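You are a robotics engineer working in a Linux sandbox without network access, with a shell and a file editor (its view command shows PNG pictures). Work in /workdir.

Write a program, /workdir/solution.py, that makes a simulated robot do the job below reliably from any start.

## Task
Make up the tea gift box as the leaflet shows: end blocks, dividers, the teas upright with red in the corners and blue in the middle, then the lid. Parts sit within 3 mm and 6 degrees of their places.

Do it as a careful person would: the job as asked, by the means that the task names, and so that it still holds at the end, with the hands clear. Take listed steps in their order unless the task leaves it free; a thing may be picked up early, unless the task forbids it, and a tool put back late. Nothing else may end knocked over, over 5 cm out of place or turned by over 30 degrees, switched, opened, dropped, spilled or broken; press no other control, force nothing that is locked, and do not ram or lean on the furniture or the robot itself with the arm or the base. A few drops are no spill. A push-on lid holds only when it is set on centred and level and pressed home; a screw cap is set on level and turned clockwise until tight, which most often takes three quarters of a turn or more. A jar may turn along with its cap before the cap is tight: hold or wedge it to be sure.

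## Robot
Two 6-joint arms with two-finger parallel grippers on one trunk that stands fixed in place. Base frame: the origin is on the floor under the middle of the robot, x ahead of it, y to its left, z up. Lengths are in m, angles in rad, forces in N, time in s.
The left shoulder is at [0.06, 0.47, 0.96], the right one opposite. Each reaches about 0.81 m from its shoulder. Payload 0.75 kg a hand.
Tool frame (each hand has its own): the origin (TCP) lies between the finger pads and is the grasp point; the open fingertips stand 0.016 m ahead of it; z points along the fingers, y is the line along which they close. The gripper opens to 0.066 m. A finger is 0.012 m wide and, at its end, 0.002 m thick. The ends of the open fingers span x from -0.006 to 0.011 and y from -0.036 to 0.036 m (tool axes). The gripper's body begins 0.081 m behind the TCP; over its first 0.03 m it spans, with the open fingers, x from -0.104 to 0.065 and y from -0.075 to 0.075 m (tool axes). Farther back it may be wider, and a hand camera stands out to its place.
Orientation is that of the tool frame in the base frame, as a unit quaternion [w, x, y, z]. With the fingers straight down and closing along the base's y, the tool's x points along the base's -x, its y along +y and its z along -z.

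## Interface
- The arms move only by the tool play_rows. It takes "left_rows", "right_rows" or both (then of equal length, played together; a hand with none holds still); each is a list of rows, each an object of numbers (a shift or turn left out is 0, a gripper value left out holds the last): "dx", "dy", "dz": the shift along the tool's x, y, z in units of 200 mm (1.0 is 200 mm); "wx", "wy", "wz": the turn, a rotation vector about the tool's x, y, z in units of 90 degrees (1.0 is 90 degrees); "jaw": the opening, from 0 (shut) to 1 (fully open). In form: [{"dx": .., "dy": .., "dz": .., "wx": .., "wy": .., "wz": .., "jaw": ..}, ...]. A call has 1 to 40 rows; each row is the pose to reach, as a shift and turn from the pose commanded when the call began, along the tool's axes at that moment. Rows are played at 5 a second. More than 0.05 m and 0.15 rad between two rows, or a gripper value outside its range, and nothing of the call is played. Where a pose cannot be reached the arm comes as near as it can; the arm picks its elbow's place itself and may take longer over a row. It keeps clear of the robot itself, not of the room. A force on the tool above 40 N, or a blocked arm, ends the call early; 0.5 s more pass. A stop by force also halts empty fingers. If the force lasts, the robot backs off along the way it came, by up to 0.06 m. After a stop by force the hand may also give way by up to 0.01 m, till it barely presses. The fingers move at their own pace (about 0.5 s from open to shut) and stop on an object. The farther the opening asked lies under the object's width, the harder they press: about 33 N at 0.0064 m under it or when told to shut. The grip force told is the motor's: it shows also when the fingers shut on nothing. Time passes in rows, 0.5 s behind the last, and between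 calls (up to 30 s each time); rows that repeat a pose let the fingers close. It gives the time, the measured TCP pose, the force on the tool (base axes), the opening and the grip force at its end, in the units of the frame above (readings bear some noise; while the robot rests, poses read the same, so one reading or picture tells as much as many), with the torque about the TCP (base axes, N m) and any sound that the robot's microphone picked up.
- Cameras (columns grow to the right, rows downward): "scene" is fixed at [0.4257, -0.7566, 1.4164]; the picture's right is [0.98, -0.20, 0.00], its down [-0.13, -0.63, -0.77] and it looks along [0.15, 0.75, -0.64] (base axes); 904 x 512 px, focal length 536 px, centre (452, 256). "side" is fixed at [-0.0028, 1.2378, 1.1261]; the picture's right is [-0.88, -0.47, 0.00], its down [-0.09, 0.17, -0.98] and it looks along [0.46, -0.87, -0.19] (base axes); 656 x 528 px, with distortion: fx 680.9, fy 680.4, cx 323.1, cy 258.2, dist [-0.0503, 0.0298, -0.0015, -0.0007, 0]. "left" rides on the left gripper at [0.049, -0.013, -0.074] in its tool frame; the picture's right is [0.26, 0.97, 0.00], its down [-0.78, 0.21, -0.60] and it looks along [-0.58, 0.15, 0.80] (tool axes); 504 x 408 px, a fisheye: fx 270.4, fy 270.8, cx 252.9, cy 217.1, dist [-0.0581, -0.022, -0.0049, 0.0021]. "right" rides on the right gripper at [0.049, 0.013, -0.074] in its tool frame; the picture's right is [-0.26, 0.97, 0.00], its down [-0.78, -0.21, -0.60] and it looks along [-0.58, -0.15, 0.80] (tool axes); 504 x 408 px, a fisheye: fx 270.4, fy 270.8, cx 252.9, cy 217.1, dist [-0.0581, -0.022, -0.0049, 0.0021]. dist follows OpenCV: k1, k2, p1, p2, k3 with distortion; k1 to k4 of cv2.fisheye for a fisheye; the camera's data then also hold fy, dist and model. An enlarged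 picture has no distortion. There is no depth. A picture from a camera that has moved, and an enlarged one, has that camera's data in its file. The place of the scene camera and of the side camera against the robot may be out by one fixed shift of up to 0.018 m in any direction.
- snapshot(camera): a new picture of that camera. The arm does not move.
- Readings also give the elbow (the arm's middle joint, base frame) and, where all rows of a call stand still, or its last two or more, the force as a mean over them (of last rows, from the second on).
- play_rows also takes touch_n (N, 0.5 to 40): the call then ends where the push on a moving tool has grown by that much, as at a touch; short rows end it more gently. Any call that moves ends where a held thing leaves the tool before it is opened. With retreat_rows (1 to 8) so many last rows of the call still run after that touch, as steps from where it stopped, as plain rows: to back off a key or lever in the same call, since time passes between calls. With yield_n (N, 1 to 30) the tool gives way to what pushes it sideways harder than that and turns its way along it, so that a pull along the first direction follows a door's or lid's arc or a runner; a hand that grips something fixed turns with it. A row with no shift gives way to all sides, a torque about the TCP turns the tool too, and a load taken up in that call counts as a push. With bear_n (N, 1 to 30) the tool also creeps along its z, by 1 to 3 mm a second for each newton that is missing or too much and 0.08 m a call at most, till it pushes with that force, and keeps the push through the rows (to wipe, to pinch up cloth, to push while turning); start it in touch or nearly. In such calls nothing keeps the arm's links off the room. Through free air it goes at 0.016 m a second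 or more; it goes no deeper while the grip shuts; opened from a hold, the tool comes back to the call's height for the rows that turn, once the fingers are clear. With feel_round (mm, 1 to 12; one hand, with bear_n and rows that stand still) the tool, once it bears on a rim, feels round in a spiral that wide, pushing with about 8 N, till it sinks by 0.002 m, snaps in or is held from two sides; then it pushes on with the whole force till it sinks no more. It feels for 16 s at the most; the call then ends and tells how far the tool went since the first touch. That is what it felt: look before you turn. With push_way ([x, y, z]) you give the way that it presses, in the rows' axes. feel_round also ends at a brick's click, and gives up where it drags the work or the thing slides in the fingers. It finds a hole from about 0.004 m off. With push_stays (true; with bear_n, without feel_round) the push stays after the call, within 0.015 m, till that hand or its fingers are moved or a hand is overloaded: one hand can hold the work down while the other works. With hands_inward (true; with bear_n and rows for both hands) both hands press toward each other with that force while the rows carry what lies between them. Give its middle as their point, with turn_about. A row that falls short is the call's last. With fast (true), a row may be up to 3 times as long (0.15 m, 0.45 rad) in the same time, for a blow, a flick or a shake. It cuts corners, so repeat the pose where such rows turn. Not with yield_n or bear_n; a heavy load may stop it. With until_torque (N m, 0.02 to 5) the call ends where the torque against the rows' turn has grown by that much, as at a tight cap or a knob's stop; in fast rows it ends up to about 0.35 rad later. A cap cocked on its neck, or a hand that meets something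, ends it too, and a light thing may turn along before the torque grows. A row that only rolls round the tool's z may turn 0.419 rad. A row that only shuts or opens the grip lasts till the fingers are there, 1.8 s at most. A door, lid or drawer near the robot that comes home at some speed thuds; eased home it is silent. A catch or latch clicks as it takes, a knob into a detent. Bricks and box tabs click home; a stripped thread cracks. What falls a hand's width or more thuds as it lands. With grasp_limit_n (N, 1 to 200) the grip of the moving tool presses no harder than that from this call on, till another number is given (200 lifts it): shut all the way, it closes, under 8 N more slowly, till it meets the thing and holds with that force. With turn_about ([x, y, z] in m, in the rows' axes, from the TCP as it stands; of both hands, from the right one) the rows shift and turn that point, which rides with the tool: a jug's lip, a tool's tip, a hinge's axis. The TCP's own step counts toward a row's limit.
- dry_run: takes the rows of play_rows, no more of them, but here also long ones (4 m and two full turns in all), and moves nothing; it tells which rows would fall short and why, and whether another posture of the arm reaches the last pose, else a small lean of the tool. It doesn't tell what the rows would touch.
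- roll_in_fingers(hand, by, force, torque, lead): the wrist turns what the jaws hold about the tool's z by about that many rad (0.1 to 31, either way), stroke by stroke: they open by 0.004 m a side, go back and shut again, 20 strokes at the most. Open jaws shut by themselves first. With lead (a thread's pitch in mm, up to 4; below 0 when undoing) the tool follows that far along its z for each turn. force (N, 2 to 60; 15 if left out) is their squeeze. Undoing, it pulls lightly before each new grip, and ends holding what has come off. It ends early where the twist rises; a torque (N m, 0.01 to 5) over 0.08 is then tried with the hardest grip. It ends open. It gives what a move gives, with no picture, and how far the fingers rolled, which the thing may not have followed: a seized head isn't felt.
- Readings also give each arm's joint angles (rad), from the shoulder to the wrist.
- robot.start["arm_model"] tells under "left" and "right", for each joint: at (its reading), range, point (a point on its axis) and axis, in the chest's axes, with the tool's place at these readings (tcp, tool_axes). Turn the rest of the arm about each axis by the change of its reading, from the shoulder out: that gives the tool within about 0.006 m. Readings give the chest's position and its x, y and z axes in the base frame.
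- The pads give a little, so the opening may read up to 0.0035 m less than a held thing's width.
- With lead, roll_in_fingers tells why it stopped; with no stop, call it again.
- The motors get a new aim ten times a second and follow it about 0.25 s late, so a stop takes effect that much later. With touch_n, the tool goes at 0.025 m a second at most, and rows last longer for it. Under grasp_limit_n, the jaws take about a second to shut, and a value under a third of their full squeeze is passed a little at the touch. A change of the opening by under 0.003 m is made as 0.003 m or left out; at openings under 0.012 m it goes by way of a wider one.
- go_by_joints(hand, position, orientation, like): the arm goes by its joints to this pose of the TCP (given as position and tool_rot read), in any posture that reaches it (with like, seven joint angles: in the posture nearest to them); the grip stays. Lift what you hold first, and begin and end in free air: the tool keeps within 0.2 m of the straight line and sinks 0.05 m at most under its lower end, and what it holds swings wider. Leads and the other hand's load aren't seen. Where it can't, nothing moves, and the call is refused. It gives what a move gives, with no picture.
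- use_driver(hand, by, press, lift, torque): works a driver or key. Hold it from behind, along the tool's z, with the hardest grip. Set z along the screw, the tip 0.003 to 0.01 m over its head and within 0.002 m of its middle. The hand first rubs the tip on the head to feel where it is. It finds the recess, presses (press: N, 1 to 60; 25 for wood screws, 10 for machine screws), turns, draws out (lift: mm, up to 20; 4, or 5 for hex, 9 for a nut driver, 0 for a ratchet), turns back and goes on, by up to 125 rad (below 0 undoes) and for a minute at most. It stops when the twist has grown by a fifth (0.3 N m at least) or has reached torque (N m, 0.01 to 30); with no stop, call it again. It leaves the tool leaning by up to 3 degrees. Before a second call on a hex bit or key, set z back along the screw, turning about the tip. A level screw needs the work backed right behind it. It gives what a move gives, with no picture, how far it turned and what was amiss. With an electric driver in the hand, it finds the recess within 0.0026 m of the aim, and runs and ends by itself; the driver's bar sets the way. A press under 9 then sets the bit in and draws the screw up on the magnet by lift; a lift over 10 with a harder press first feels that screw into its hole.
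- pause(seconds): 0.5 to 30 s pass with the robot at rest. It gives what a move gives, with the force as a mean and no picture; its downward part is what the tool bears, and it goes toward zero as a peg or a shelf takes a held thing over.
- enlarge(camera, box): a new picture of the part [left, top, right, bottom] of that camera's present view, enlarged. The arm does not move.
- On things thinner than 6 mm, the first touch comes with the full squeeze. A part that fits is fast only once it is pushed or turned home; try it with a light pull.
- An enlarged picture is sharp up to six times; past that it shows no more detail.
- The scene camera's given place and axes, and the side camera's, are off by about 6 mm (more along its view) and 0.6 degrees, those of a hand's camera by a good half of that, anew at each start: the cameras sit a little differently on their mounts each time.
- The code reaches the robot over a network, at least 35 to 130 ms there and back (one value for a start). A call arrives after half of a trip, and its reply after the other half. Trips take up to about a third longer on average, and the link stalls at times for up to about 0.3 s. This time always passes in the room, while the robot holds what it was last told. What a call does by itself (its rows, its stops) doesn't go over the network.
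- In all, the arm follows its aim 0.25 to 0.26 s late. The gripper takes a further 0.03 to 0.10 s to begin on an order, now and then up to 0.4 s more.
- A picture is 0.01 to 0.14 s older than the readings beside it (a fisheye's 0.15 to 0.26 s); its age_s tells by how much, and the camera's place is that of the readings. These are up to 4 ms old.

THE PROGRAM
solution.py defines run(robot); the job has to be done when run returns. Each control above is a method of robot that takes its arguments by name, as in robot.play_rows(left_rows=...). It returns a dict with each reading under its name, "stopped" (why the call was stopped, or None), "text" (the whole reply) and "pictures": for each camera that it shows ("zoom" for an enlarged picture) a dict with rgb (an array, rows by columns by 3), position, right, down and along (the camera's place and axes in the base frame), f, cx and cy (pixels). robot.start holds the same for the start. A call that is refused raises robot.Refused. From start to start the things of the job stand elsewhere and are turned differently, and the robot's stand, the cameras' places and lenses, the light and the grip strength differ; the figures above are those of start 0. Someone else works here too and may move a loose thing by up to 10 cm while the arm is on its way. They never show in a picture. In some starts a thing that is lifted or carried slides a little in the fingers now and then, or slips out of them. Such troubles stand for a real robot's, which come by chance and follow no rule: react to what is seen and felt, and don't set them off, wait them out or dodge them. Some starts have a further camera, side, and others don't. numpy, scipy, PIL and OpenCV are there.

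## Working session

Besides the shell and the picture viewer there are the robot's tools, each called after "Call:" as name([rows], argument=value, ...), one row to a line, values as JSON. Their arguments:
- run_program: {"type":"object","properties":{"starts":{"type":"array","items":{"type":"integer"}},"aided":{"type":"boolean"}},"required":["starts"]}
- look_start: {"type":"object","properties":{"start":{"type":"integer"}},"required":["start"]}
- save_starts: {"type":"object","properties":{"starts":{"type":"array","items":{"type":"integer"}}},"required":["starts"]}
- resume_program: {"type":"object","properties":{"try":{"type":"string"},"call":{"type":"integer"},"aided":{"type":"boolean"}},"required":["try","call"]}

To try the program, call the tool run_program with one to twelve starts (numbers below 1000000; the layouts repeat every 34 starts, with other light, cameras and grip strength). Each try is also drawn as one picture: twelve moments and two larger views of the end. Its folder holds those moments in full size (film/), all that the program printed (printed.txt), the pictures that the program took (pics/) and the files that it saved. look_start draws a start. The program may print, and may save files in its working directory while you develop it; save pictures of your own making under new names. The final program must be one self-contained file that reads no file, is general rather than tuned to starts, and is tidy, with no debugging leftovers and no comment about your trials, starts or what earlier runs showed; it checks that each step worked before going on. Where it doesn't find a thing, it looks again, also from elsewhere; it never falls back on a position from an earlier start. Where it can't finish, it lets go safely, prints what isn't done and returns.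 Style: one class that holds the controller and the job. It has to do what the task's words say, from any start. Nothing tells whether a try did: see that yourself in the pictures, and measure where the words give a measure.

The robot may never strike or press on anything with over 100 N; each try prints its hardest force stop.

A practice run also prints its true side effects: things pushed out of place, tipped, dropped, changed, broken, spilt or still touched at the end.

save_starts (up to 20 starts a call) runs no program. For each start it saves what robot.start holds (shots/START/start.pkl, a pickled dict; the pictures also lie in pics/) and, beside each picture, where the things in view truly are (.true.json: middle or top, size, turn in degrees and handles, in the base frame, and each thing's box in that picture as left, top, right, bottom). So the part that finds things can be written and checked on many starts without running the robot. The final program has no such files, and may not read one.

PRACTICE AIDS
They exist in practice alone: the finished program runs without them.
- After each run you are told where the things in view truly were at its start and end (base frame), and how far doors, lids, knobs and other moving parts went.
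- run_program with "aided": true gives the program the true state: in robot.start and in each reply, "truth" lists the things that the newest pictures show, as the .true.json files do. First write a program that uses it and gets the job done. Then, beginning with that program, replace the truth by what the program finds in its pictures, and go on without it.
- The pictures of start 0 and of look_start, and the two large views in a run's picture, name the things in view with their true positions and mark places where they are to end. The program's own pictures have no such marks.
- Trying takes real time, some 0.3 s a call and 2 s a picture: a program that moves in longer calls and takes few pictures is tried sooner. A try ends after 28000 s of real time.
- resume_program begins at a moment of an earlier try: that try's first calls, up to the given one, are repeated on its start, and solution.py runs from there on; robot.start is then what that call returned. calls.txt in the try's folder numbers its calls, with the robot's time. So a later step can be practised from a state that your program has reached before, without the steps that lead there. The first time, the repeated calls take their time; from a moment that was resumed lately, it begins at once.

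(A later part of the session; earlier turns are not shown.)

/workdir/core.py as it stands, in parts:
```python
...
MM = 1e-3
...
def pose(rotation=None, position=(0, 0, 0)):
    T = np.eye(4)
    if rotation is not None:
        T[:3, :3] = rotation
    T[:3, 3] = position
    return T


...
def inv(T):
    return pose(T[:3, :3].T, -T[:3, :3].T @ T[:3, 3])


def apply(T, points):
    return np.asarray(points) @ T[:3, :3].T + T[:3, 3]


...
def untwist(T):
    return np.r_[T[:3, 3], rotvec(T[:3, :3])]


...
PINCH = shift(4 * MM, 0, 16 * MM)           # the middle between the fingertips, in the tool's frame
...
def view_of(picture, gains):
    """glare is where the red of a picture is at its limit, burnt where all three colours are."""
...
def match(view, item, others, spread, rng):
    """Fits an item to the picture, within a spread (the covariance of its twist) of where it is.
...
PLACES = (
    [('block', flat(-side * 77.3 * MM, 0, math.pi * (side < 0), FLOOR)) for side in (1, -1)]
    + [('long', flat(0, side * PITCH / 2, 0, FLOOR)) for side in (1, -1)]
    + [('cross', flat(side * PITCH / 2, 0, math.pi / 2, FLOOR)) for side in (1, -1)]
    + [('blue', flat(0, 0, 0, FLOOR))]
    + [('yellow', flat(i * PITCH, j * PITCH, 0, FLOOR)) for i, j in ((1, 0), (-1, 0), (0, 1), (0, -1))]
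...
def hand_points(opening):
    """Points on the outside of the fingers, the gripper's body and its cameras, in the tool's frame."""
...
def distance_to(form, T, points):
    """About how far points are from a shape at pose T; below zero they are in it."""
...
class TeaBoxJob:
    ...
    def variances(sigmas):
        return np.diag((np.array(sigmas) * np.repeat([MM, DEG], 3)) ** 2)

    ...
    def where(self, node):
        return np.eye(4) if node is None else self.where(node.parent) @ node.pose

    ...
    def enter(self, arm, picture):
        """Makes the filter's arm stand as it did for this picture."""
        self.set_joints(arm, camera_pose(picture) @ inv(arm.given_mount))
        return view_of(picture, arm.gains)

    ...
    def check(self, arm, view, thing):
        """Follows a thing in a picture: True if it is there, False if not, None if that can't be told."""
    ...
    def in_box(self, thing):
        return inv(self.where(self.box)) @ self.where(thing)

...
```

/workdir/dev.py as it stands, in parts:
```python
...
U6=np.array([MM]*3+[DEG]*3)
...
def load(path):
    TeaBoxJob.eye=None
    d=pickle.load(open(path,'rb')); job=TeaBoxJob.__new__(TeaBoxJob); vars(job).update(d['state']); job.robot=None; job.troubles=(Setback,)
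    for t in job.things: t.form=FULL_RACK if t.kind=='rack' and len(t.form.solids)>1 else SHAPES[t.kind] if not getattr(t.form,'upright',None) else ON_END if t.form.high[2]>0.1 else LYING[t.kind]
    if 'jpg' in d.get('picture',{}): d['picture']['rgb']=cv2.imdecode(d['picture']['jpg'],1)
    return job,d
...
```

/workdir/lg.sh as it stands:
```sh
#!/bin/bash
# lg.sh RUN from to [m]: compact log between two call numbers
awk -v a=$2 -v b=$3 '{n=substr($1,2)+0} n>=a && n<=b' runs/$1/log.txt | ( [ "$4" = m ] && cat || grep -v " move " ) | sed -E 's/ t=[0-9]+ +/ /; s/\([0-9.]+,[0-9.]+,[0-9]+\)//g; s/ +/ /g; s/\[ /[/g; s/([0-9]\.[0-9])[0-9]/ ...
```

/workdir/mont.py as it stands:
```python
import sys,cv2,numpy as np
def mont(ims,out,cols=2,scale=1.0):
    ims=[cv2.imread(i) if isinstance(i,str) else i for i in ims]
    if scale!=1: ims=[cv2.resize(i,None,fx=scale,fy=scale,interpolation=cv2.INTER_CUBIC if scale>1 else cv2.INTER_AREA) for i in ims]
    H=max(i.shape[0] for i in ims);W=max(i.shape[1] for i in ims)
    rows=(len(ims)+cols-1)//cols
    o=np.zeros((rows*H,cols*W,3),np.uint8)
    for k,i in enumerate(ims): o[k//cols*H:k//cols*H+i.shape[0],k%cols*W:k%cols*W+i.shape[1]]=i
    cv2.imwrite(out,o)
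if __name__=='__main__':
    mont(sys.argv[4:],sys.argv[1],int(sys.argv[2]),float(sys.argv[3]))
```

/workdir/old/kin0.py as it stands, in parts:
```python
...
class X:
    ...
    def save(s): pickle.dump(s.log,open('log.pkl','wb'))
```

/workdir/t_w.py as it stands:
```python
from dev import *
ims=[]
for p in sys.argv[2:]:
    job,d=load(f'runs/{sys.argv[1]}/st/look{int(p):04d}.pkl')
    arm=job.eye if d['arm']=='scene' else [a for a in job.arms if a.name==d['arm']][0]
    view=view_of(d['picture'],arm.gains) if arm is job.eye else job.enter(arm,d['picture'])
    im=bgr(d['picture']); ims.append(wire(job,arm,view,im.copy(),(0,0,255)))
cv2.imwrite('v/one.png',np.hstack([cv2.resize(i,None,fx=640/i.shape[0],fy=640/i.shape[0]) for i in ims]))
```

```bash
cd /workdir; cat > t_kick.py <<'E'
from dev import *
d,a,b,bi=sys.argv[1],int(sys.argv[2]),int(sys.argv[3]),int(sys.argv[4])
for f in sorted(glob.glob(f'runs/{d}/st/look*.pkl')):
    n=int(f[-8:-4])
    if not a<=n<=b: continue
    job,dd=load(f)
    arm=job.eye if dd['arm']=='scene' else [x for x in job.arms if x.name==dd['arm']][0]
    view=view_of(dd['picture'],arm.gains) if arm is job.eye else job.enter(arm,dd['picture'])
    blk=job.filled[bi]; P=PLACES[bi][1]
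    job.check(arm,view,job.box)
    job.cov[blk.at,blk.at]+=job.variances((2.5,.5,.1,.1,2,1))
    r=job.check(arm,view,blk)
    held=[t for t in job.things if t.parent in [x.hand for x in job.arms]]
    print(n,dd['arm'][:5],r,(untwist(inv(P)@blk.pose)/U6).round(1),'sig',(np.sqrt(np.diag(job.cov[blk.at,blk.at]))/U6)[[0,4]].round(1),'held',(job.in_box(held[0])[:3,3]/MM).round(1) if held else '')
E
python t_kick.py 042_start155 945 1001 1;  W=150 ./lg.sh 042_start155 948 1001 m | grep "move\|MOVE\|GATE\|jaws" | cut -c1-80 | tail -24
```

```text
947 scene True [-0.4  0.4  0.8 -0.   0.2  0.1] sig [0.5 0.5] held 
948 right True [-0.2  0.4  0.8  0.   0.1  0.3] sig [0.4 0.4] held 
951 right None [-0.1  0.4  0.8  0.   0.   0.1] sig [2.5 2. ] held 
954 right None [-0.1  0.4  0.8  0.   0.   0.1] sig [2.5 2. ] held 
959 right None [-0.1  0.4  0.8  0.   0.   0.1] sig [2.5 2. ] held [-274.6 -136.4   80.2]
962 scene True [-0.3  0.5  0.8  0.   0.2  0.2] sig [0.7 0.7] held [ 49.2 -45.7  80.2]
963 right True [-1.5  0.6  0.8  0.   1.4  0.5] sig [0.5 0.3] held [ 48.7 -45.4  80.1]
966 scene True [-0.1  0.7  0.8  0.  -0.1  0.1] sig [0.8 0.8] held [ 46.7 -46.3  71.1]
967 right True [-0.9  0.6  0.8  0.   1.2  0.3] sig [0.3 0.2] held [ 46.8 -46.4  70.7]
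971 scene True [-0.3  0.8  0.8  0.   0.   0.1] sig [0.8 0.8] held [ 45.9 -48.1  53.9]
972 right True [0.1 0.5 0.8 0.  0.  0.1] sig [0.4 0.3] held [ 45.8 -48.5  53.8]
975 scene True [-0.2  0.8  0.8  0.   0.   0.1] sig [0.8 0.8] held [ 45.8 -48.6  51.2]
976 right True [-0.2  0.4  0.8  0.   0.   0.2] sig [0.4 0.3] held [ 46. -48.  51.]
982 scene True [-0.   0.7  0.8  0.  -0.3 -0.1] sig [0.9 0.8] held [ 48.6 -49.1  34.2]
983 right True [ 0.4  0.6  0.8  0.  -0.3  0.3] sig [0.4 0.3] held [ 48.1 -49.7  34.1]
986 scene True [-0.3  0.8  0.8  0.   0.  -0. ] sig [0.9 0.8] held [ 46.4 -46.3  23.7]
987 right True [ 1.1  0.3  0.8  0.  -1.1  0.3] sig [0.4 0.3] held [ 46.4 -46.4  23.5]
990 scene True [ 0.4  0.9  0.8  0.  -2.3 -0.6] sig [0.9 0.8] held [ 48.4 -48.2  25.4]
991 right True [ 2.1  0.7  0.8  0.  -3.3  0.2] sig [0.3 0.3] held [ 48.3 -48.1  24.9]
994 scene True [ 0.4  0.9  0.8  0.  -2.2 -0.5] sig [0.9 0.8] held [ 47.3 -47.8  24.7]
995 right True [ 2.9  0.6  0.8  0.  -3.7  0.6] sig [0.3 0.3] held [ 48.1 -47.3  24.4]
1000 scene True [2.5 0.9 1.  0.1 0.2 0.1] sig [0.3 0.4] held 
1001 right True [1.5 0.8 1.4 0.2 0.2 0.2] sig [1.  0.4] held 
#948 MOVE red right place 12 cost 7.1 tilt 28 [0.6 -0.1]
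#949 move r 8 L0.2 miss [-1.3 -1.9 -1.1] F [-18.1, -8.4, 3.4] 
#952 move r 1 L0.7 miss [0.4 0.3 -0.8] F [-20.3, -8.2, 1.2] 
#955 move r 1 L0.6 miss [-0.5 -0.1 -0.5] F [2.5, 1.3, 4.6] 
#956 jaws r 0 -> 40.0 8.4
#957 move r 4 L0.3 miss [-0.0 0.4 -0.2] F [4.3, 1.5, -7.0] 
#960 move r 14 L0.2 miss [-2.3 1.2 0.0] F [10.6, 20.1, -2.0] 
#964 move r 1 L0.3 miss [-2.1 0.3 -0.5] F [1.3, 2.0, 4.8] 
#968 move r 1 L0.6 miss [-0.6 0.5 -0.4 ] F [0.3, 1.9, 3.5] 
#969 move r 1 L0 miss [0.3 -0.0 -0.3] F [0.8, 1.1, 4.2] 
#972 GATE red 60 ok calls 9
#973 move r 1 L0.3 miss [1.3 -0.5 -0.4] F [-0.3, 0.0, 5.2] 
#977 move r 1 L0.6 miss [1.7 -1.5 0.3] F [0.2, 0.7, 4.2] 
#978 move r 1 L0.3 miss [-3.2 1.2 -1.4] F [1.7, 2.8, -8.3] 
#979 move r 1 L0.6 miss [0.4 -0.1 0.2] F [1.7, 1.5, 4.1] 
#980 move r 1 L0 miss [0.3 0.7 -0.3] F [-6.7, -14.9, 2.2] 
#983 GATE red 40 ok calls 11
#984 move r 3 L0 miss [-0.2 -0.2 -0.8] F [-0.1, 0.5, 4.4] 
#988 move r 1 L0.6 miss [0.0 1.3 0.3] F [-8.7, -16.8, 2.5] 
#992 move r 1 L0.6 miss [0.7 0.6 -0.2] F [-1.3, -5.6, 1.3] 
#996 jaws r 48 -> 48.0 0.2
#997 move r 1 L0.3 miss [-0.7 -0.6 -0.0] F [1.5, 2.3, -7.7] 
#998 move r 6 L0.2 miss [-2.2 0.6 -0.7] F [11.9, 17.0, -2.2] 
#1001 MOVE lid left place 15 cost 0.8 tilt 21 [0.5 0.3]
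```

```bash
cd /workdir; python t_w.py 042_start155 994 995; W=170 ./lg.sh 042_start155 972 995 | cut -c1-140
```

```text
#972 eye E: box red | H [4.1 0.0 3.4 0.1 1.1 0.1] S [0.4 -2.3 49.8 -0.2 -0.2 -0.2]
#972 look r red blo yel blu | H [3.8 0.0 3.3 0. 0.7 0.1 ] S [-0.1 -2.3 49.6 -0.2 0.2 -0.2]
#972 GATE red 60 ok calls 9
#976 eye E: box red | H [3.8 0.0 3.4 0.0 0.9 0.0] S [-0.1 -2.1 47.0 -0.1 0.0 -0.3]
#976 look r red blo yel blu | H [3.8 0.0 3.4 0.0 0.7 0.0] S [-0.4 -2.4 47.2 -0.1 0.2 -0.4]
#983 eye E: box red | H [4.4 0.0 3.2 -0.0 0.6 0.0] S [2.0 0.0 30.4 -0.1 -0.2 0.1]
#983 look r red blo yel blu | H [4.0 0.0 3.1 -0.0 0.4 0.0] S [0.9 0.0 29.6 -0.2 0.1 0.1]
#983 GATE red 40 ok calls 11
#987 eye E: box red | H [4.0 0.0 3.1 -0.1 0.6 0.0] S [-1.8 -1.6 19.6 -0.4 -0.1 0.5]
#987 look r red blo yel blu | H [4.0 -0.0 3.1 -0.1 0.4 0.0] S [-2.2 -1.7 19.7 -0.4 0.0 0.4]
#987 SINK red 25 ok
#991 eye E: box red | H [4.1 -0.0 3.1 -0.1 0.6 0.0] S [0.0 0.1 21.1 0.2 -0.4 -0.1]
#991 look r red blo yel blu | H [3.9 -0.0 3.2 -0.1 0.4 0.0] S [-0.2 -0.4 20.6 0.1 -0.1 0.2]
#995 eye E: box red | H [4.0 -0.0 3.1 -0.1 -0.0 0.0] S [-0.8 -0.0 20.4 -0.0 0.4 0.1]
#995 look r red blo* yel blu | H [3.9 -0.0 3.1 -0.1 0.1 0.0] S [-1.0 -0.2 20.4 0.0 0.3 0.3]
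#995 TRIM red 8 [-0.6 1.1 ] [0.8 -0.0 20.4]
```

View /workdir/v/one.png

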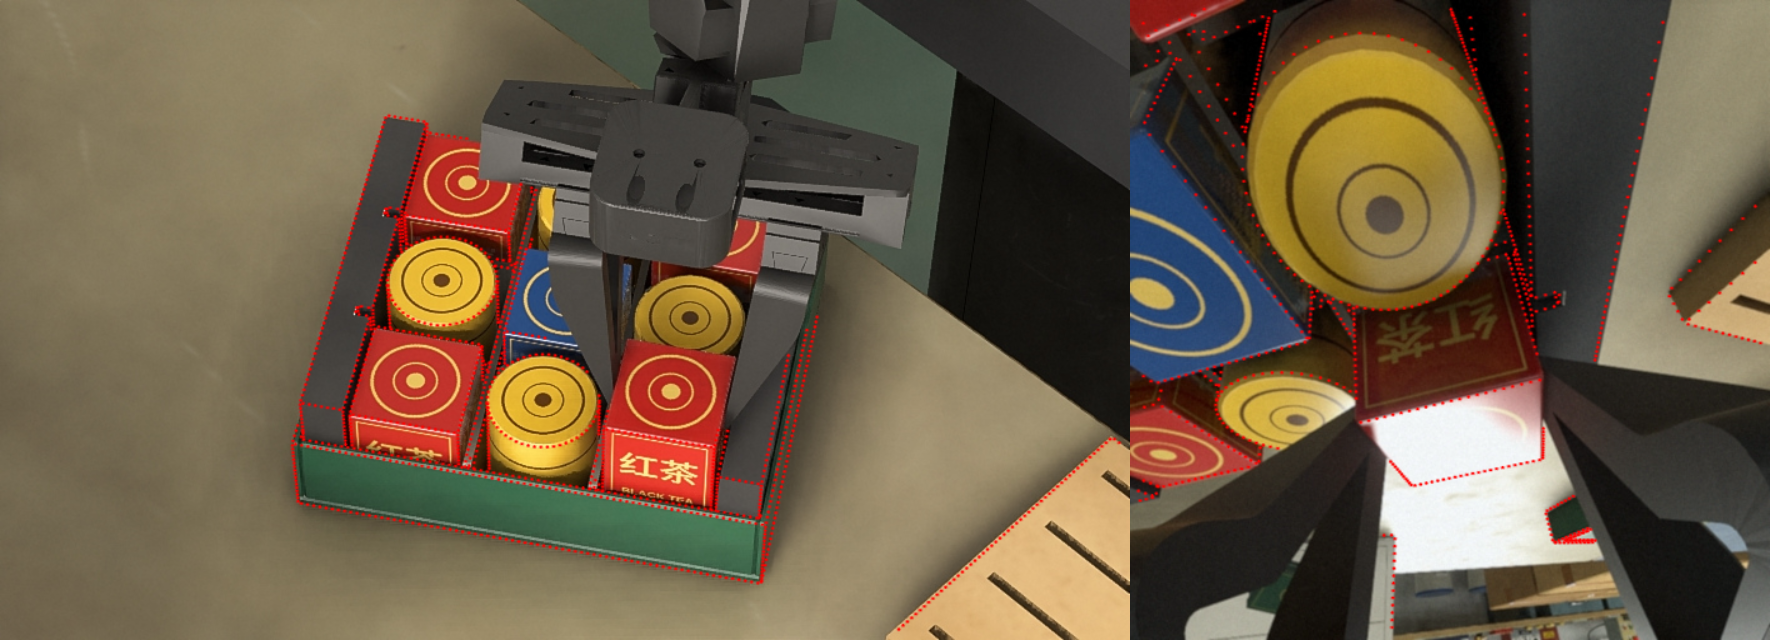

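```bash
cd /workdir; cat > t_jaw.py <<'E'
from dev import *
import re
rows=[]
for run in sys.argv[1:]:
  for d in sorted(glob.glob(f'runs/{run}_start*')):
    L=open(d+'/log.txt').read().splitlines()
    looks=sorted(int(f[-8:-4]) for f in glob.glob(d+'/st/look*.pkl')); steps=sorted(int(f[-8:-4]) for f in glob.glob(d+'/st/step*.pkl'))
    for l in L:
        m=re.match(r'#(\d+) .* TRIM (red|yellow)',l)
        if not m: continue
        n=int(m[1]); k=max(x for x in looks if x<=n)
        try: s0,s1=max(x for x in steps if x<n),min(x for x in steps if x>n)
        except ValueError: continue
        job,_=load(f'{d}/st/look{k:04d}.pkl'); mv=job.move
        if abs(mv.target[0,3])<.01: continue
        a,_=load(f'{d}/st/step{s0:04d}.pkl'); b,_=load(f'{d}/st/step{s1:04d}.pkl')
        bi=int(mv.target[0,3]>0); sg=-np.sign(mv.target[0,3])
        H=inv(job.where(job.box))@job.where(mv.arm.hand)
        blk=job.filled[bi]
        room=distance_to(blk.form,job.where(blk),apply(job.where(mv.arm.hand),hand_points(.047))).min()/MM
        pin=(H@PINCH)[:3,3]/MM; foot=job.in_box(mv.thing)[2,3]/MM-4
        tea=[t for t in job.filled[6:] if t]
        rt=min(distance_to(t.form,job.where(t),apply(job.where(mv.arm.hand),hand_points(.047))).min() for t in tea)/MM if tea else 99
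        rows.append((int(d.split('start')[1]),m[2]=='red',abs(H[0,1]),room,rt,foot,pin[2]-foot-4-53,sg*(b.filled[bi].pose[0,3]-a.filled[bi].pose[0,3])/MM,np.linalg.norm(b.filled[mv.place].pose[:2,3]-mv.target[:2,3])/MM if b.filled[mv.place] else np.nan))
R=np.array(rows,float); np.save('v/jaw.npy',R)
for red in (0,1):
  for name,sel in (('x-closing',R[:,2]>.7),('y-closing',R[:,2]<=.7)):
    r=R[sel&(R[:,1]==red)]
    if len(r): print('red' if red else 'yel',name,len(r),'room %.1f tearoom %.1f drop %.1f depth %.1f sd %.1f'%(r[:,3].mean(),np.median(r[:,4]),r[:,5].mean(),r[:,6].mean(),r[:,6].std()),'kick>1:',(r[:,7]>1).sum(),'rms off %.2f'%np.sqrt(np.nanmean(r[:,8]**2)))
print(R[R[:,7]>1].round(1))
E
python t_jaw.py 035 039 040 041 042
```

```text
yel x-closing 4 room 1.8 tearoom 15.2 drop 8.8 depth -14.0 sd 1.5 kick>1: 1 rms off 0.87
yel y-closing 81 room 6.5 tearoom 11.1 drop 3.5 depth -12.6 sd 1.3 kick>1: 2 rms off 1.10
red x-closing 16 room 1.9 tearoom 5.6 drop 20.8 depth -12.6 sd 1.9 kick>1: 2 rms off 1.06
red y-closing 152 room 14.4 tearoom 2.3 drop 13.2 depth -12.1 sd 1.7 kick>1: 11 rms off 1.35
[[109.    1.    0.   16.3   0.8  12.2 -10.    2.2   1. ]
 [114.    1.    0.   11.5   5.6  18.7 -12.7   2.1   1.6]
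 [120.    1.    0.   18.5   2.   12.3 -13.1   1.6   0.7]
 [133.    1.    0.   19.1   1.5  15.  -12.9   2.1   0.9]
 [  5.    1.    0.   16.4   1.5  13.9  -9.7   1.3   0.9]
 [132.    0.    0.   12.5  16.6   0.6 -12.5   1.8   0.6]
 [ 27.    1.    0.    7.1   1.7  15.6 -14.8   1.3   0.2]
 [135.    0.    0.7   2.3  15.1   7.9 -16.1   1.1   1.4]
 [135.    1.    1.    1.3   5.2  20.8 -13.    1.6   1.5]
 [137.    1.    0.   11.9   3.4  11.9 -11.1   1.1   0.1]
 [138.    0.    0.4   6.7   8.3   0.8 -11.    1.1   1. ]
 [140.    1.    0.   15.6   1.2  14.6 -12.6   1.    1.5]
 [141.    1.    0.   20.   -0.5  13.4 -14.8   1.1   0.5]
 [144.    1.    0.   17.8   1.    7.1  -7.8   1.3   1.5]
 [145.    1.    0.   19.1   3.4  12.6 -12.7   1.5   1.5]
 [155.    1.    1.   -0.6   2.8  20.7 -15.2   3.3   1.5]]
```

```bash
cd /workdir && ls && wc -l src/*.py && cat src/60_handle.py
```

```text
build.py
cfg.json
core.py
dev.py
ed.py
lg.sh
mont.py
old
ov.sh
pics
plot.py
runs
shots
solution.py
src
start0
t_a.py
t_b.py
t_bf.py
t_bias.py
t_bias2.py
t_big.py
t_blk.py
t_c.py
t_calib.py
t_cam.py
t_cam2.py
t_cmp.py
t_cmp2.py
t_cov.py
t_cover.py
t_det.py
t_dq.py
t_drag.py
t_drop.py
t_drop2.py
t_drop3.py
t_e.py
t_end.py
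t_far.py
t_fing.py
t_fing2.py
t_fing3.py
t_first.py
t_fit.py
t_fr.py
t_g.py
t_grid.py
t_h.py
t_h2.py
t_info.py
t_jaw.py
t_k.py
t_kick.py
t_l.py
t_l2.py
t_lay.py
t_lay2.py
t_lidleaf.py
t_lids.py
t_lie.py
t_mont.py
t_one.py
t_ov.py
t_plan.py
t_plan2.py
t_raw.py
t_reach.py
t_rect.py
t_right.py
t_s.py
t_scan.py
t_scan2.py
t_seq.py
t_settle.py
t_sh.py
t_tea.py
t_tip.py
t_true.py
t_unused.py
t_views.py
t_w.py
t_x.py
tail.py
tail_dev.py
tail_exp.py
tail_survey.py
tail_trim.py
true039.txt
true040.txt
true041.txt
true042.txt
v
    97 src/10_geom.py
    51 src/15_arm.py
   173 src/20_shapes.py
   294 src/30_vision.py
   176 src/35_grasps.py
   136 src/40_model.py
   298 src/45_look.py
   160 src/50_move.py
   198 src/55_plan.py
   374 src/60_handle.py
   120 src/70_job.py
     4 src/80_run.py
  2081 total

    # ------------------------------------------------------------ handling the parts

    def set_jaws(self, arm, opening, **options):
        if not self.send(arm, [arm.command], opening, **options):
            self.anchor(arm)

    def hover(self, arm, tool, opening=None, extra=0.0):
        """Clears the other arm away and travels to a pose straight over this one."""
        self.make_room(arm)
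        points = self.outer_points(arm) if opening is None else hand_points(opening)
        self.travel(arm, lifted(tool, self.clear_height() + extra - apply(tool, points)[:, 2].min()), opening)

    def need(self, arm, thing, *others):
        """Looks at a thing that has to be in view; the box may also show by what stands in it."""
        for _ in range(2):
            seen = self.look(arm, thing, *others)
            if thing in seen or len({id(other) for other in seen if other.parent is thing}) > 2:
                return
        thing.lost |= thing.parent is None and self.setbacks > 0
        raise Setback(f'the {thing.kind} is not seen where it should be')

    @staticmethod
    def grips(arm, width):
        """Whether the shut fingers have something of this width between them."""
        return max(width - 5 * MM, 0.7 * MM) < arm.opening < 1.1 * width + 3 * MM

    def close_on(self, arm, thing, grasp, opening, width, force):
        """Brings the fingers round a thing by sight and shuts them."""
        def sighted(*others):
            expected, form = self.where(thing), thing.form
            self.need(arm, thing, *others)
            distance, angle = gap(expected, self.where(thing))
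            if distance > 25 * MM or angle > 15 * DEG or thing.form is not form:
                raise Setback(f'the {thing.kind} has moved')
            return self.where(thing) @ grasp

        self.hover(arm, self.where(thing) @ grasp, opening)
        self.glide(arm, lifted(sighted(*[thing.parent] * bool(thing.parent)), 21 * MM), learn=0.7)
        goal, tips = sighted(), PINCH[None, :3, 3]
        axes = rot_z(math.atan2(goal[1, 1], goal[0, 1]))
        self.home_in(arm, lifted(goal, 20 * MM), tips, axes, np.array([3, 4, 6]) * MM)
        self.home_in(arm, goal, tips, axes, np.array([1.3, 2.5, 2.0]) * MM)
        self.set_jaws(arm, 0.0, grasp_limit_n=force)
        if not self.grips(arm, width):
            self.set_jaws(arm, opening)
            raise Setback(f'the fingers did not shut on the {thing.kind}')

    def pick(self, move):
        """Takes a part up. In a leaning grasp it may stay upright or turn square to the fingers."""
        arm, thing, grip = move.arm, move.thing, grip_of(move.thing)
        move.width = np.ptp(corners_of(thing.form) @ move.held[:3, 1]) if thing.form.upright else grip.width
        self.close_on(arm, thing, move.grasp, grip.opening, move.width, grip.force)
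        off = untwist(inv(PINCH) @ inv(self.where(arm.hand)) @ self.where(thing) @ move.grasp @ PINCH)
        kept = (1, 0, 1, 0, 1, len(thing.form.drums))
        sigmas = (1.5, 0.25, 0.25, 0.6, 0.5, 0.35) if grip.width < 5 * MM else (1.2, 1.2, 1.1, 1.2, 1.2, 0.7)
        square, upright = (PINCH @ twist(off * kept) @ inv(tool @ PINCH) for tool in (move.held, move.grasp))
        doubt = untwist(inv(square) @ upright) / 2
        self.put(thing, arm.hand, square @ twist(doubt), sigmas)
        self.cov[thing.at, thing.at] += np.outer(doubt, doubt)
        self.move, move.tries = move, 0
        self.rise(arm)
        self.need(arm, thing)

    def lay_on_bench(self, thing, T, doubt):
        if thing.form.upright and T[2, 0] > 0.7:
            thing.form, T = thing.form.upright, T @ thing.form.tipped
            thing.sides_known = thing.form is not SHAPES['block']
        self.put(thing, None, flat(T[0, 3], T[1, 3], yaw_of(T)), (doubt, doubt, 0, 0, 0, doubt))

    def set_down(self, arm, thing, target):
        self.hover(arm, target @ inv(thing.pose))
        self.look(arm, thing, extra=3)
        self.glide(arm, lifted(target, 12 * MM) @ inv(thing.pose), learn=0.7)
        self.look(arm, thing)
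        self.glide(arm, lifted(target, -0.5 * MM) @ inv(thing.pose), step=6 * MM, learn=0)
        self.set_jaws(arm, grip_of(thing).opening)
        self.lay_on_bench(thing, self.where(thing), 4)
        self.move = None
        self.lift(arm, 25 * MM)
        self.need(arm, thing)

    def handy_spot(self, arm, thing, grasp):
        """The free spot at which the arm holds a part best in this grasp."""
        spots = self.free_spots(thing)
        costs = self.hold_costs((spots @ grasp)[None])[self.arms.index(arm), 0]
        return spots[np.argmin(costs + self.crowding(spots @ grasp, grip_of(thing).opening, [thing]))]

    def true_up(self, arm, thing):
        """Presses a divider that has pivoted in the fingers onto the bench, which turns it back."""
        grasp = pose(self.move.held[:3, :3], (inv(thing.pose) @ PINCH)[:3, 3]) @ inv(PINCH)
        tool = self.handy_spot(arm, thing, grasp) @ grasp
        self.hover(arm, tool)
        self.glide(arm, lifted(tool, -1 * MM), step=4 * MM, learn=0)
        self.put(thing, arm.hand, inv(grasp), (2, 0.25, 1.5, 0.6, 1.5, 0.35))
        self.rise(arm)
        self.need(arm, thing)

    def drag(self, site):
        """Pinches a wall of the box and draws it over the bench."""
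        sweeps = self.sweeps([site])
        costs = self.drag_costs(sweeps)[0] + self.brush_costs(sweeps[0])
        side, pinch = np.unravel_index(costs.argmin(), costs.shape)
        arm, box = self.arms[side], self.box
        if costs.min() >= UNREACHABLE:
            raise Setback('the box is out of reach')
        self.close_on(arm, box, WALL_PINCHES[pinch], WALL_OPENING, 3 * MM, 14)
        start, held = box.pose, inv(box.pose) @ self.where(arm.hand)
        distance, angle = gap(start, site)
        count = int(max(distance / (14 * MM), angle / 0.08)) + 4
        eased = (1 - np.cos(np.linspace(0, math.pi, count + 1)[1:])) / 2
        try:
            tools = np.array([between(start, site, t) @ held for t in eased])
            self.play(arm, self.joints_for(arm, lifted(tools, 1 * MM)), learn=0)
        finally:
            self.lay_on_bench(box, self.where(arm.hand) @ inv(held), 6)
            self.set_jaws(arm, WALL_OPENING)
        self.rise(arm)
        self.need(arm, box)

    def seat_of(self, kind, target):
        """Where the parts that are in the box leave room for the next one, in the box's frame."""
        if kind in DIVIDERS:
            a, b = (apply(thing.pose, (0, 0, 18 * MM))[:2] for thing in self.guides(kind))
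            return flat(*(a + b) / 2, wrap(math.atan2(a[1] - b[1], a[0] - b[0]), math.pi / 2)) @ target
        if kind in TEAS:
            middle = np.abs(target[:2, 3]) < PITCH / 2
            return shift(*np.where(middle, self.drift, self.drift / 2 + 0.7 * MM * np.sign(target[:2, 3]))) @ target
        return target

    def guides(self, kind):
        return {'long': self.filled[:2], 'cross': self.filled[2:4]}.get(kind, [])

    def over(self, thing, seat, height):
        """The tool pose at which a held part is over a seat in the box, with its foot at this height."""
        return self.where(self.box) @ lifted(seat, height - seat[2, 3]) @ inv(thing.pose)

    def in_box(self, thing):
        return inv(self.where(self.box)) @ self.where(thing)

    def watch(self, arm, thing):
        """Looks at a held part, and at the box and the parts that guide it."""
        self.need(arm, thing, self.box, *self.guides(thing.kind))

    def has_reached(self, thing, seat, height, margin):
        """Whether no corner of a held part's foot is more than a margin over where it was to go."""
        feet = corners_of(thing.form)[::2]
        wanted = apply(lifted(seat, height - seat[2, 3]), feet)
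        return (apply(self.in_box(thing), feet) - wanted)[:, 2].max() < margin

    def pass_gate(self, arm, thing, gate, mouth):
        """Lines a held part up by sight just over a gap and feels its way in; False if it is held up.

        A tea keeps away from the block beside it, whose foot kicks the dividers along if its top is pushed.
        """
        aside = self.box.pose[:2, 0] * -0.04 * mouth(gate)[0, 3] * (thing.kind in TEAS)
        self.glide(arm, shift(*aside / 2) @ self.over(thing, mouth(gate), gate.level + (8 if gate.sway else 12) * MM))
        self.watch(arm, thing)
        goal, feet = self.over(thing, mouth(gate), gate.level + 3.5 * MM), corners_of(thing.form)[::2]
        self.home_in(arm, goal, apply(thing.pose, feet), (goal @ thing.pose)[:3, :3], gate.play, aside)
        t = np.linspace(0, 1, 41)[1:] if gate.sway else np.ones(1)
        heights = gate.level + np.interp(t, (0, 1), (2.5 * MM, -PROBE_DEPTH))
        path = self.joints_for(arm, np.array([self.over(thing, mouth(gate), height) for height in heights]))
        path[:, 5] += gate.sway * np.sin(8 * math.pi * t)
        self.play(arm, path, learn=0)
        for other in (thing, *self.guides(thing.kind)):
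            self.loosen(other, 0.5)
        self.loosen(self.box, 0.25)
        self.watch(arm, thing)
        return self.has_reached(thing, mouth(gate), gate.level - PROBE_DEPTH, 3.0 * MM)

    def pass_gates(self, arm, thing, target):
        """Takes a held part through its gates, trying round about; gives the seat that it found, or None.

        A divider's end that is held up pivots in the fingers, so the other end leads next.
        """
        def mouth(gate):
            return shift(*nudge) @ self.seat_of(thing.kind, target) @ gate.offsets[end]

        gates, outward = GATES[thing.kind], np.where(target[:2, 3] < -MM, -1, 1)
        level, misses = 0, [0] * len(gates)
        while level < len(gates):
            if sum(misses) == len(PROBES):
                return None
            gate = gates[level]
            nudge = PROBES[misses[level]] * gate.search * outward * (0.7, 1.0, 1.4)[self.move.tries % 3]
            if level == 0:
                nudge[0] -= 0.04 * target[0, 3] * (thing.kind in TEAS)
                end = int(inv(thing.pose)[0, 2] - self.move.held[0, 2] > 0.11)
            if self.pass_gate(arm, thing, gate, mouth):
                level += 1
                continue
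            misses[level] += 1
            if level and not self.has_reached(thing, mouth(gates[0]), gates[0].level - PROBE_DEPTH, 2.5 * MM):
                level = 0
        return shift(*nudge / 2) @ self.seat_of(thing.kind, target)

    def sink(self, arm, thing, seat, height):
        """Lowers a part that has found its way in, once more where it is nearly there; False if it is held up."""
        start = self.in_box(thing)[2, 3]
        for level in np.linspace(start, height, int(abs(start - height) / (19 * MM)) + 2)[1:]:
            for nearly in (9 * MM, 0):
                self.glide(arm, self.over(thing, seat, level), step=4 * MM, learn=0)
                for other in (thing, *self.guides(thing.kind)):
                    self.loosen(other, 0.2)
                self.watch(arm, thing)
                if self.has_reached(thing, seat, max(level, seat[2, 3]), 5 * MM):
                    break
                if not self.has_reached(thing, seat, max(level, seat[2, 3]), nearly):
                    return False
        return True

    def trim(self, arm, thing, target, height):
        """Shifts a part that is in its place to the very middle of its play; a divider takes the others along."""
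        for content in np.array([0.8, 0.8, 0.9, 1.0, 1.2, 1.5, 1.9]) * MM:
            off = np.linalg.norm((self.in_box(thing) - target)[:2, 3])
            if off < content:
                return
            self.play(arm, self.joints_for(arm, self.over(thing, target, height))[None], learn=0.6)
            self.loosen(thing, 0.5 if off > 3.5 * MM else 0.2)
            self.loosen(self.box, 0.1)
            self.watch(arm, thing)

    def shove_box(self, target, x, y):
        """Takes the box to have been pushed along by a held part, along the axes of that part's place."""
        self.lay_on_bench(self.box, self.box.pose @ target @ shift(x, y) @ inv(target), 2.5)

    def fit_block(self, arm, thing, target):
        """Turns a block that is between the box's sides square to them, and pushes it up to the end wall."""
        self.glide(arm, self.over(thing, self.in_box(thing), 27 * MM), learn=0)
        self.glide(arm, self.over(thing, target @ BLOCK_ENTRY, 25 * MM), learn=0)
        self.watch(arm, thing)
        self.glide(arm, self.over(thing, target @ shift(7 * MM), FLOOR + 6 * MM), step=8 * MM, learn=0.3)
        self.watch(arm, thing)
        self.glide(arm, self.over(thing, target @ shift(-6 * MM), FLOOR + 5 * MM), step=3 * MM, learn=0)
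        self.shove_box(target, min((inv(target) @ self.in_box(thing))[0, 3], 0), 0)
        self.watch(arm, thing)
        return self.has_reached(thing, target, FLOOR, 10 * MM)

    def fit_lid(self, arm, lid, target):
        """Hooks one corner of the lid over the box's, draws the box along by it and lets the rest down."""
        def held(out, height, tip):
            seat = target @ pose(rot(np.array([-1.2, 1, 0]) * tip * DEG), np.array([out, out, 0]) * MM)
            return self.over(lid, seat, height * MM)

        self.glide(arm, held(0, 79, 2.5))
        self.watch(arm, lid)
        stages = np.array([(0, 70, 2.5), (0.5, 55, 2.5), (2.5, 42.5, 2.5), (-4, 42, 2.5), (-6, 33, 0)])
        goal, feet = held(*stages[0]), apply(lid.pose, corners_of(lid.form)[::2])
        self.home_in(arm, goal, feet, (goal @ lid.pose)[:3, :3], np.array([1.0, 1.0, 2]) * MM)
        way = [held(*stage) for a, b in zip(stages, stages[1:]) for stage in np.linspace(a, b, 9)[1:]]
        self.play(arm, self.joints_for(arm, np.array(way)), learn=0)
        self.loosen(lid, 0.3)
        self.shove_box(target, -5 * MM, -5 * MM)
        self.watch(arm, lid)
        return self.has_reached(lid, target, 33 * MM, 8 * MM) and self.sink(arm, lid, target, target[2, 3] - 4 * MM)

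    def work_in(self, arm, thing, target):
        """Takes a held part through its gates and down to its place; False if it is held up on the way."""
        kind, rest, slant = thing.kind, target[2, 3], np.eye(4)
        if kind == 'block':
            slant = min(BLOCK_SLANTS, key=lambda slant: self.strain(arm, self.over(thing, target @ slant, 0.06)))
        self.hover(arm, self.over(thing, target @ slant, 0.0))
        if kind == 'lid':
            return self.fit_lid(arm, thing, target)
        self.need(arm, self.box, thing)
        seat = self.pass_gates(arm, thing, target @ slant)
        if seat is None:
            return False
        if kind == 'block':
            return self.fit_block(arm, thing, target)
        if kind in TEAS:
            seat = target
            rest += min(self.drop_height(self.over(thing, seat, rest)[None], thing)[0], 20 * MM)
        if not self.sink(arm, thing, seat, rest + 1 * MM):
            return False
        if kind != 'long':
            self.trim(arm, thing, target, rest + 1 * MM)
        return True

    def insert(self, arm, thing, index, target):
        """Puts a held part in its place in the box and lets it go."""
        if not self.work_in(arm, thing, target):
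            raise Setback(f'the {thing.kind} does not go in')
        self.set_jaws(arm, GRIPS[thing.kind].width + (7 if thing.kind in TEAS else 13) * MM)
        self.move = None
        self.count_in(thing, index, target)
        self.lift(arm, 25 * MM)
        self.confirm(arm, index)

    def count_in(self, thing, index, near):
        """Takes a part to lie in a place, turned about as at another pose in the box."""
        self.filled[index], thing.form, thing.lost = thing, SHAPES[thing.kind], False
        self.put(thing, self.box, turned_like(PLACES[index][1], near, thing.form.repeats), SEATED)

    def misfit(self, index):
        """How far aside a part is from its place, how high over it, and by what angle it is turned."""
        thing = self.filled[index]
        place = turned_like(PLACES[index][1], thing.pose, thing.form.repeats)
        angle = lean_of(thing.pose) if len(thing.form.drums) else gap(place, thing.pose)[1]
        return np.linalg.norm((thing.pose - place)[:2, 3]), (thing.pose - place)[2, 3], angle

    def confirm(self, arm, index):
        """Looks whether a part lies in its place; one that does not counts as spare again."""
        thing = self.filled[index]
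        for tries in range(3):
            seen = thing in self.view_box(arm, 0.5 * tries)
            aside, high, angle = self.misfit(index)
            if seen and (tries == 2 or aside < 4.5 * MM and high < 5 * MM):
                break
            self.loosen(self.box, 1.5)
            for other, part in enumerate(self.filled):
                if part:
                    self.count_in(part, other, part.pose)
            if tries:
                self.put(thing, self.box, lifted(thing.pose, 5 * MM), (4, 4, 9, 4, 4, 4))
        crooked = thing.kind in TEAS and aside > 2.8 * MM and self.setbacks < 2
        if not seen or high > 5 * MM or angle > 6 * DEG or crooked and self.pick_costs(thing).min() < UNREACHABLE:
            self.filled[index], thing.lost = None, not seen
            raise Setback(f'the {thing.kind} does not lie in its place')

    def snug(self, index):
        """Pinches a block and the wall behind it together."""
        block, grip = self.filled[index], GRIPS['block']
        grasps = PLACES[index][1] @ shift(-2 * MM, 0, -20 * MM) @ grip.tools[grip.plain]
        tools = self.box.pose @ grasps
        costs = self.hold_costs(tools[None])[:, 0] + self.crowding(tools, 38 * MM, [block]) + grip.cost[grip.plain]
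        costs[[arm not in self.free_arms() for arm in self.arms]] = UNREACHABLE
        side, best = np.unravel_index(costs.argmin(), costs.shape)
        if costs[side, best] < UNREACHABLE:
            arm = self.arms[side]
            self.close_on(arm, self.box, grasps[best], 38 * MM, 18.5 * MM, 10)
            self.set_jaws(arm, 34 * MM)
            self.put(block, self.box, PLACES[index][1], (0.7, 1.2, 0.4, 0.4, 0.4, 0.5))
            self.loosen(self.box, 1.0)
            self.view_box(arm)

    def view_box(self, arm, turn=0.0):
        """Looks into the box from above."""
        tools = np.array([self.aim_at(arm, self.box.pose[:2, 3], 0.13, roll) for roll in (0, 0.8, -0.8, 1.6, -1.6)])
        turns = np.abs(self.joints_for(arm, tools)[:, 5] - arm.q[5] - turn)
        self.travel(arm, tools[np.argmin(self.strain(arm, tools) + turns)], JAW_SPAN)
        return self.look(arm, self.box, *[thing for thing in self.filled if thing], extra=0)

    def rehearse(self, arm, tool):
        """Looks at the box from where the hand will be with the lid, which shows the arm's error just there."""
        parts = [thing for thing in self.filled if thing]
        self.hover(arm, self.where(self.box) @ tool, GRIPS['lid'].opening, 70 * MM)
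        self.need(arm, self.box, *parts)
        self.glide(arm, lifted(self.where(self.box) @ tool, 30 * MM))
        self.loosen(self.box, 0.5)
        self.look(arm, self.box, *parts)

    def carry_out(self, move):
        if move.cost >= UNREACHABLE:
            raise Setback(f'no way is found to move the {move.thing.kind}')
        self.turn_frame(move.thing, move.turn)
        if move.thing.kind == 'lid' and move.place is not None:
            self.rehearse(move.arm, move.target @ move.grasp)
        self.pick(move)
        self.deliver()

    def deliver(self):
        """Takes the held part where it is to go. One that keeps failing is set aside, to be taken anew."""
        move, arm, thing = self.move, self.move.arm, self.move.thing
        move.tries += 1
        if thing.kind in DIVIDERS and gap(inv(thing.pose), move.held)[1] > 11 * DEG:
            self.true_up(arm, thing)
        if move.tries > 2 and thing.kind not in DIVIDERS:
            self.set_down(arm, thing, self.handy_spot(arm, thing, inv(thing.pose)))
        elif move.place is None:
            self.set_down(arm, thing, move.target)
        else:
            self.insert(arm, thing, move.place, move.target)
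```

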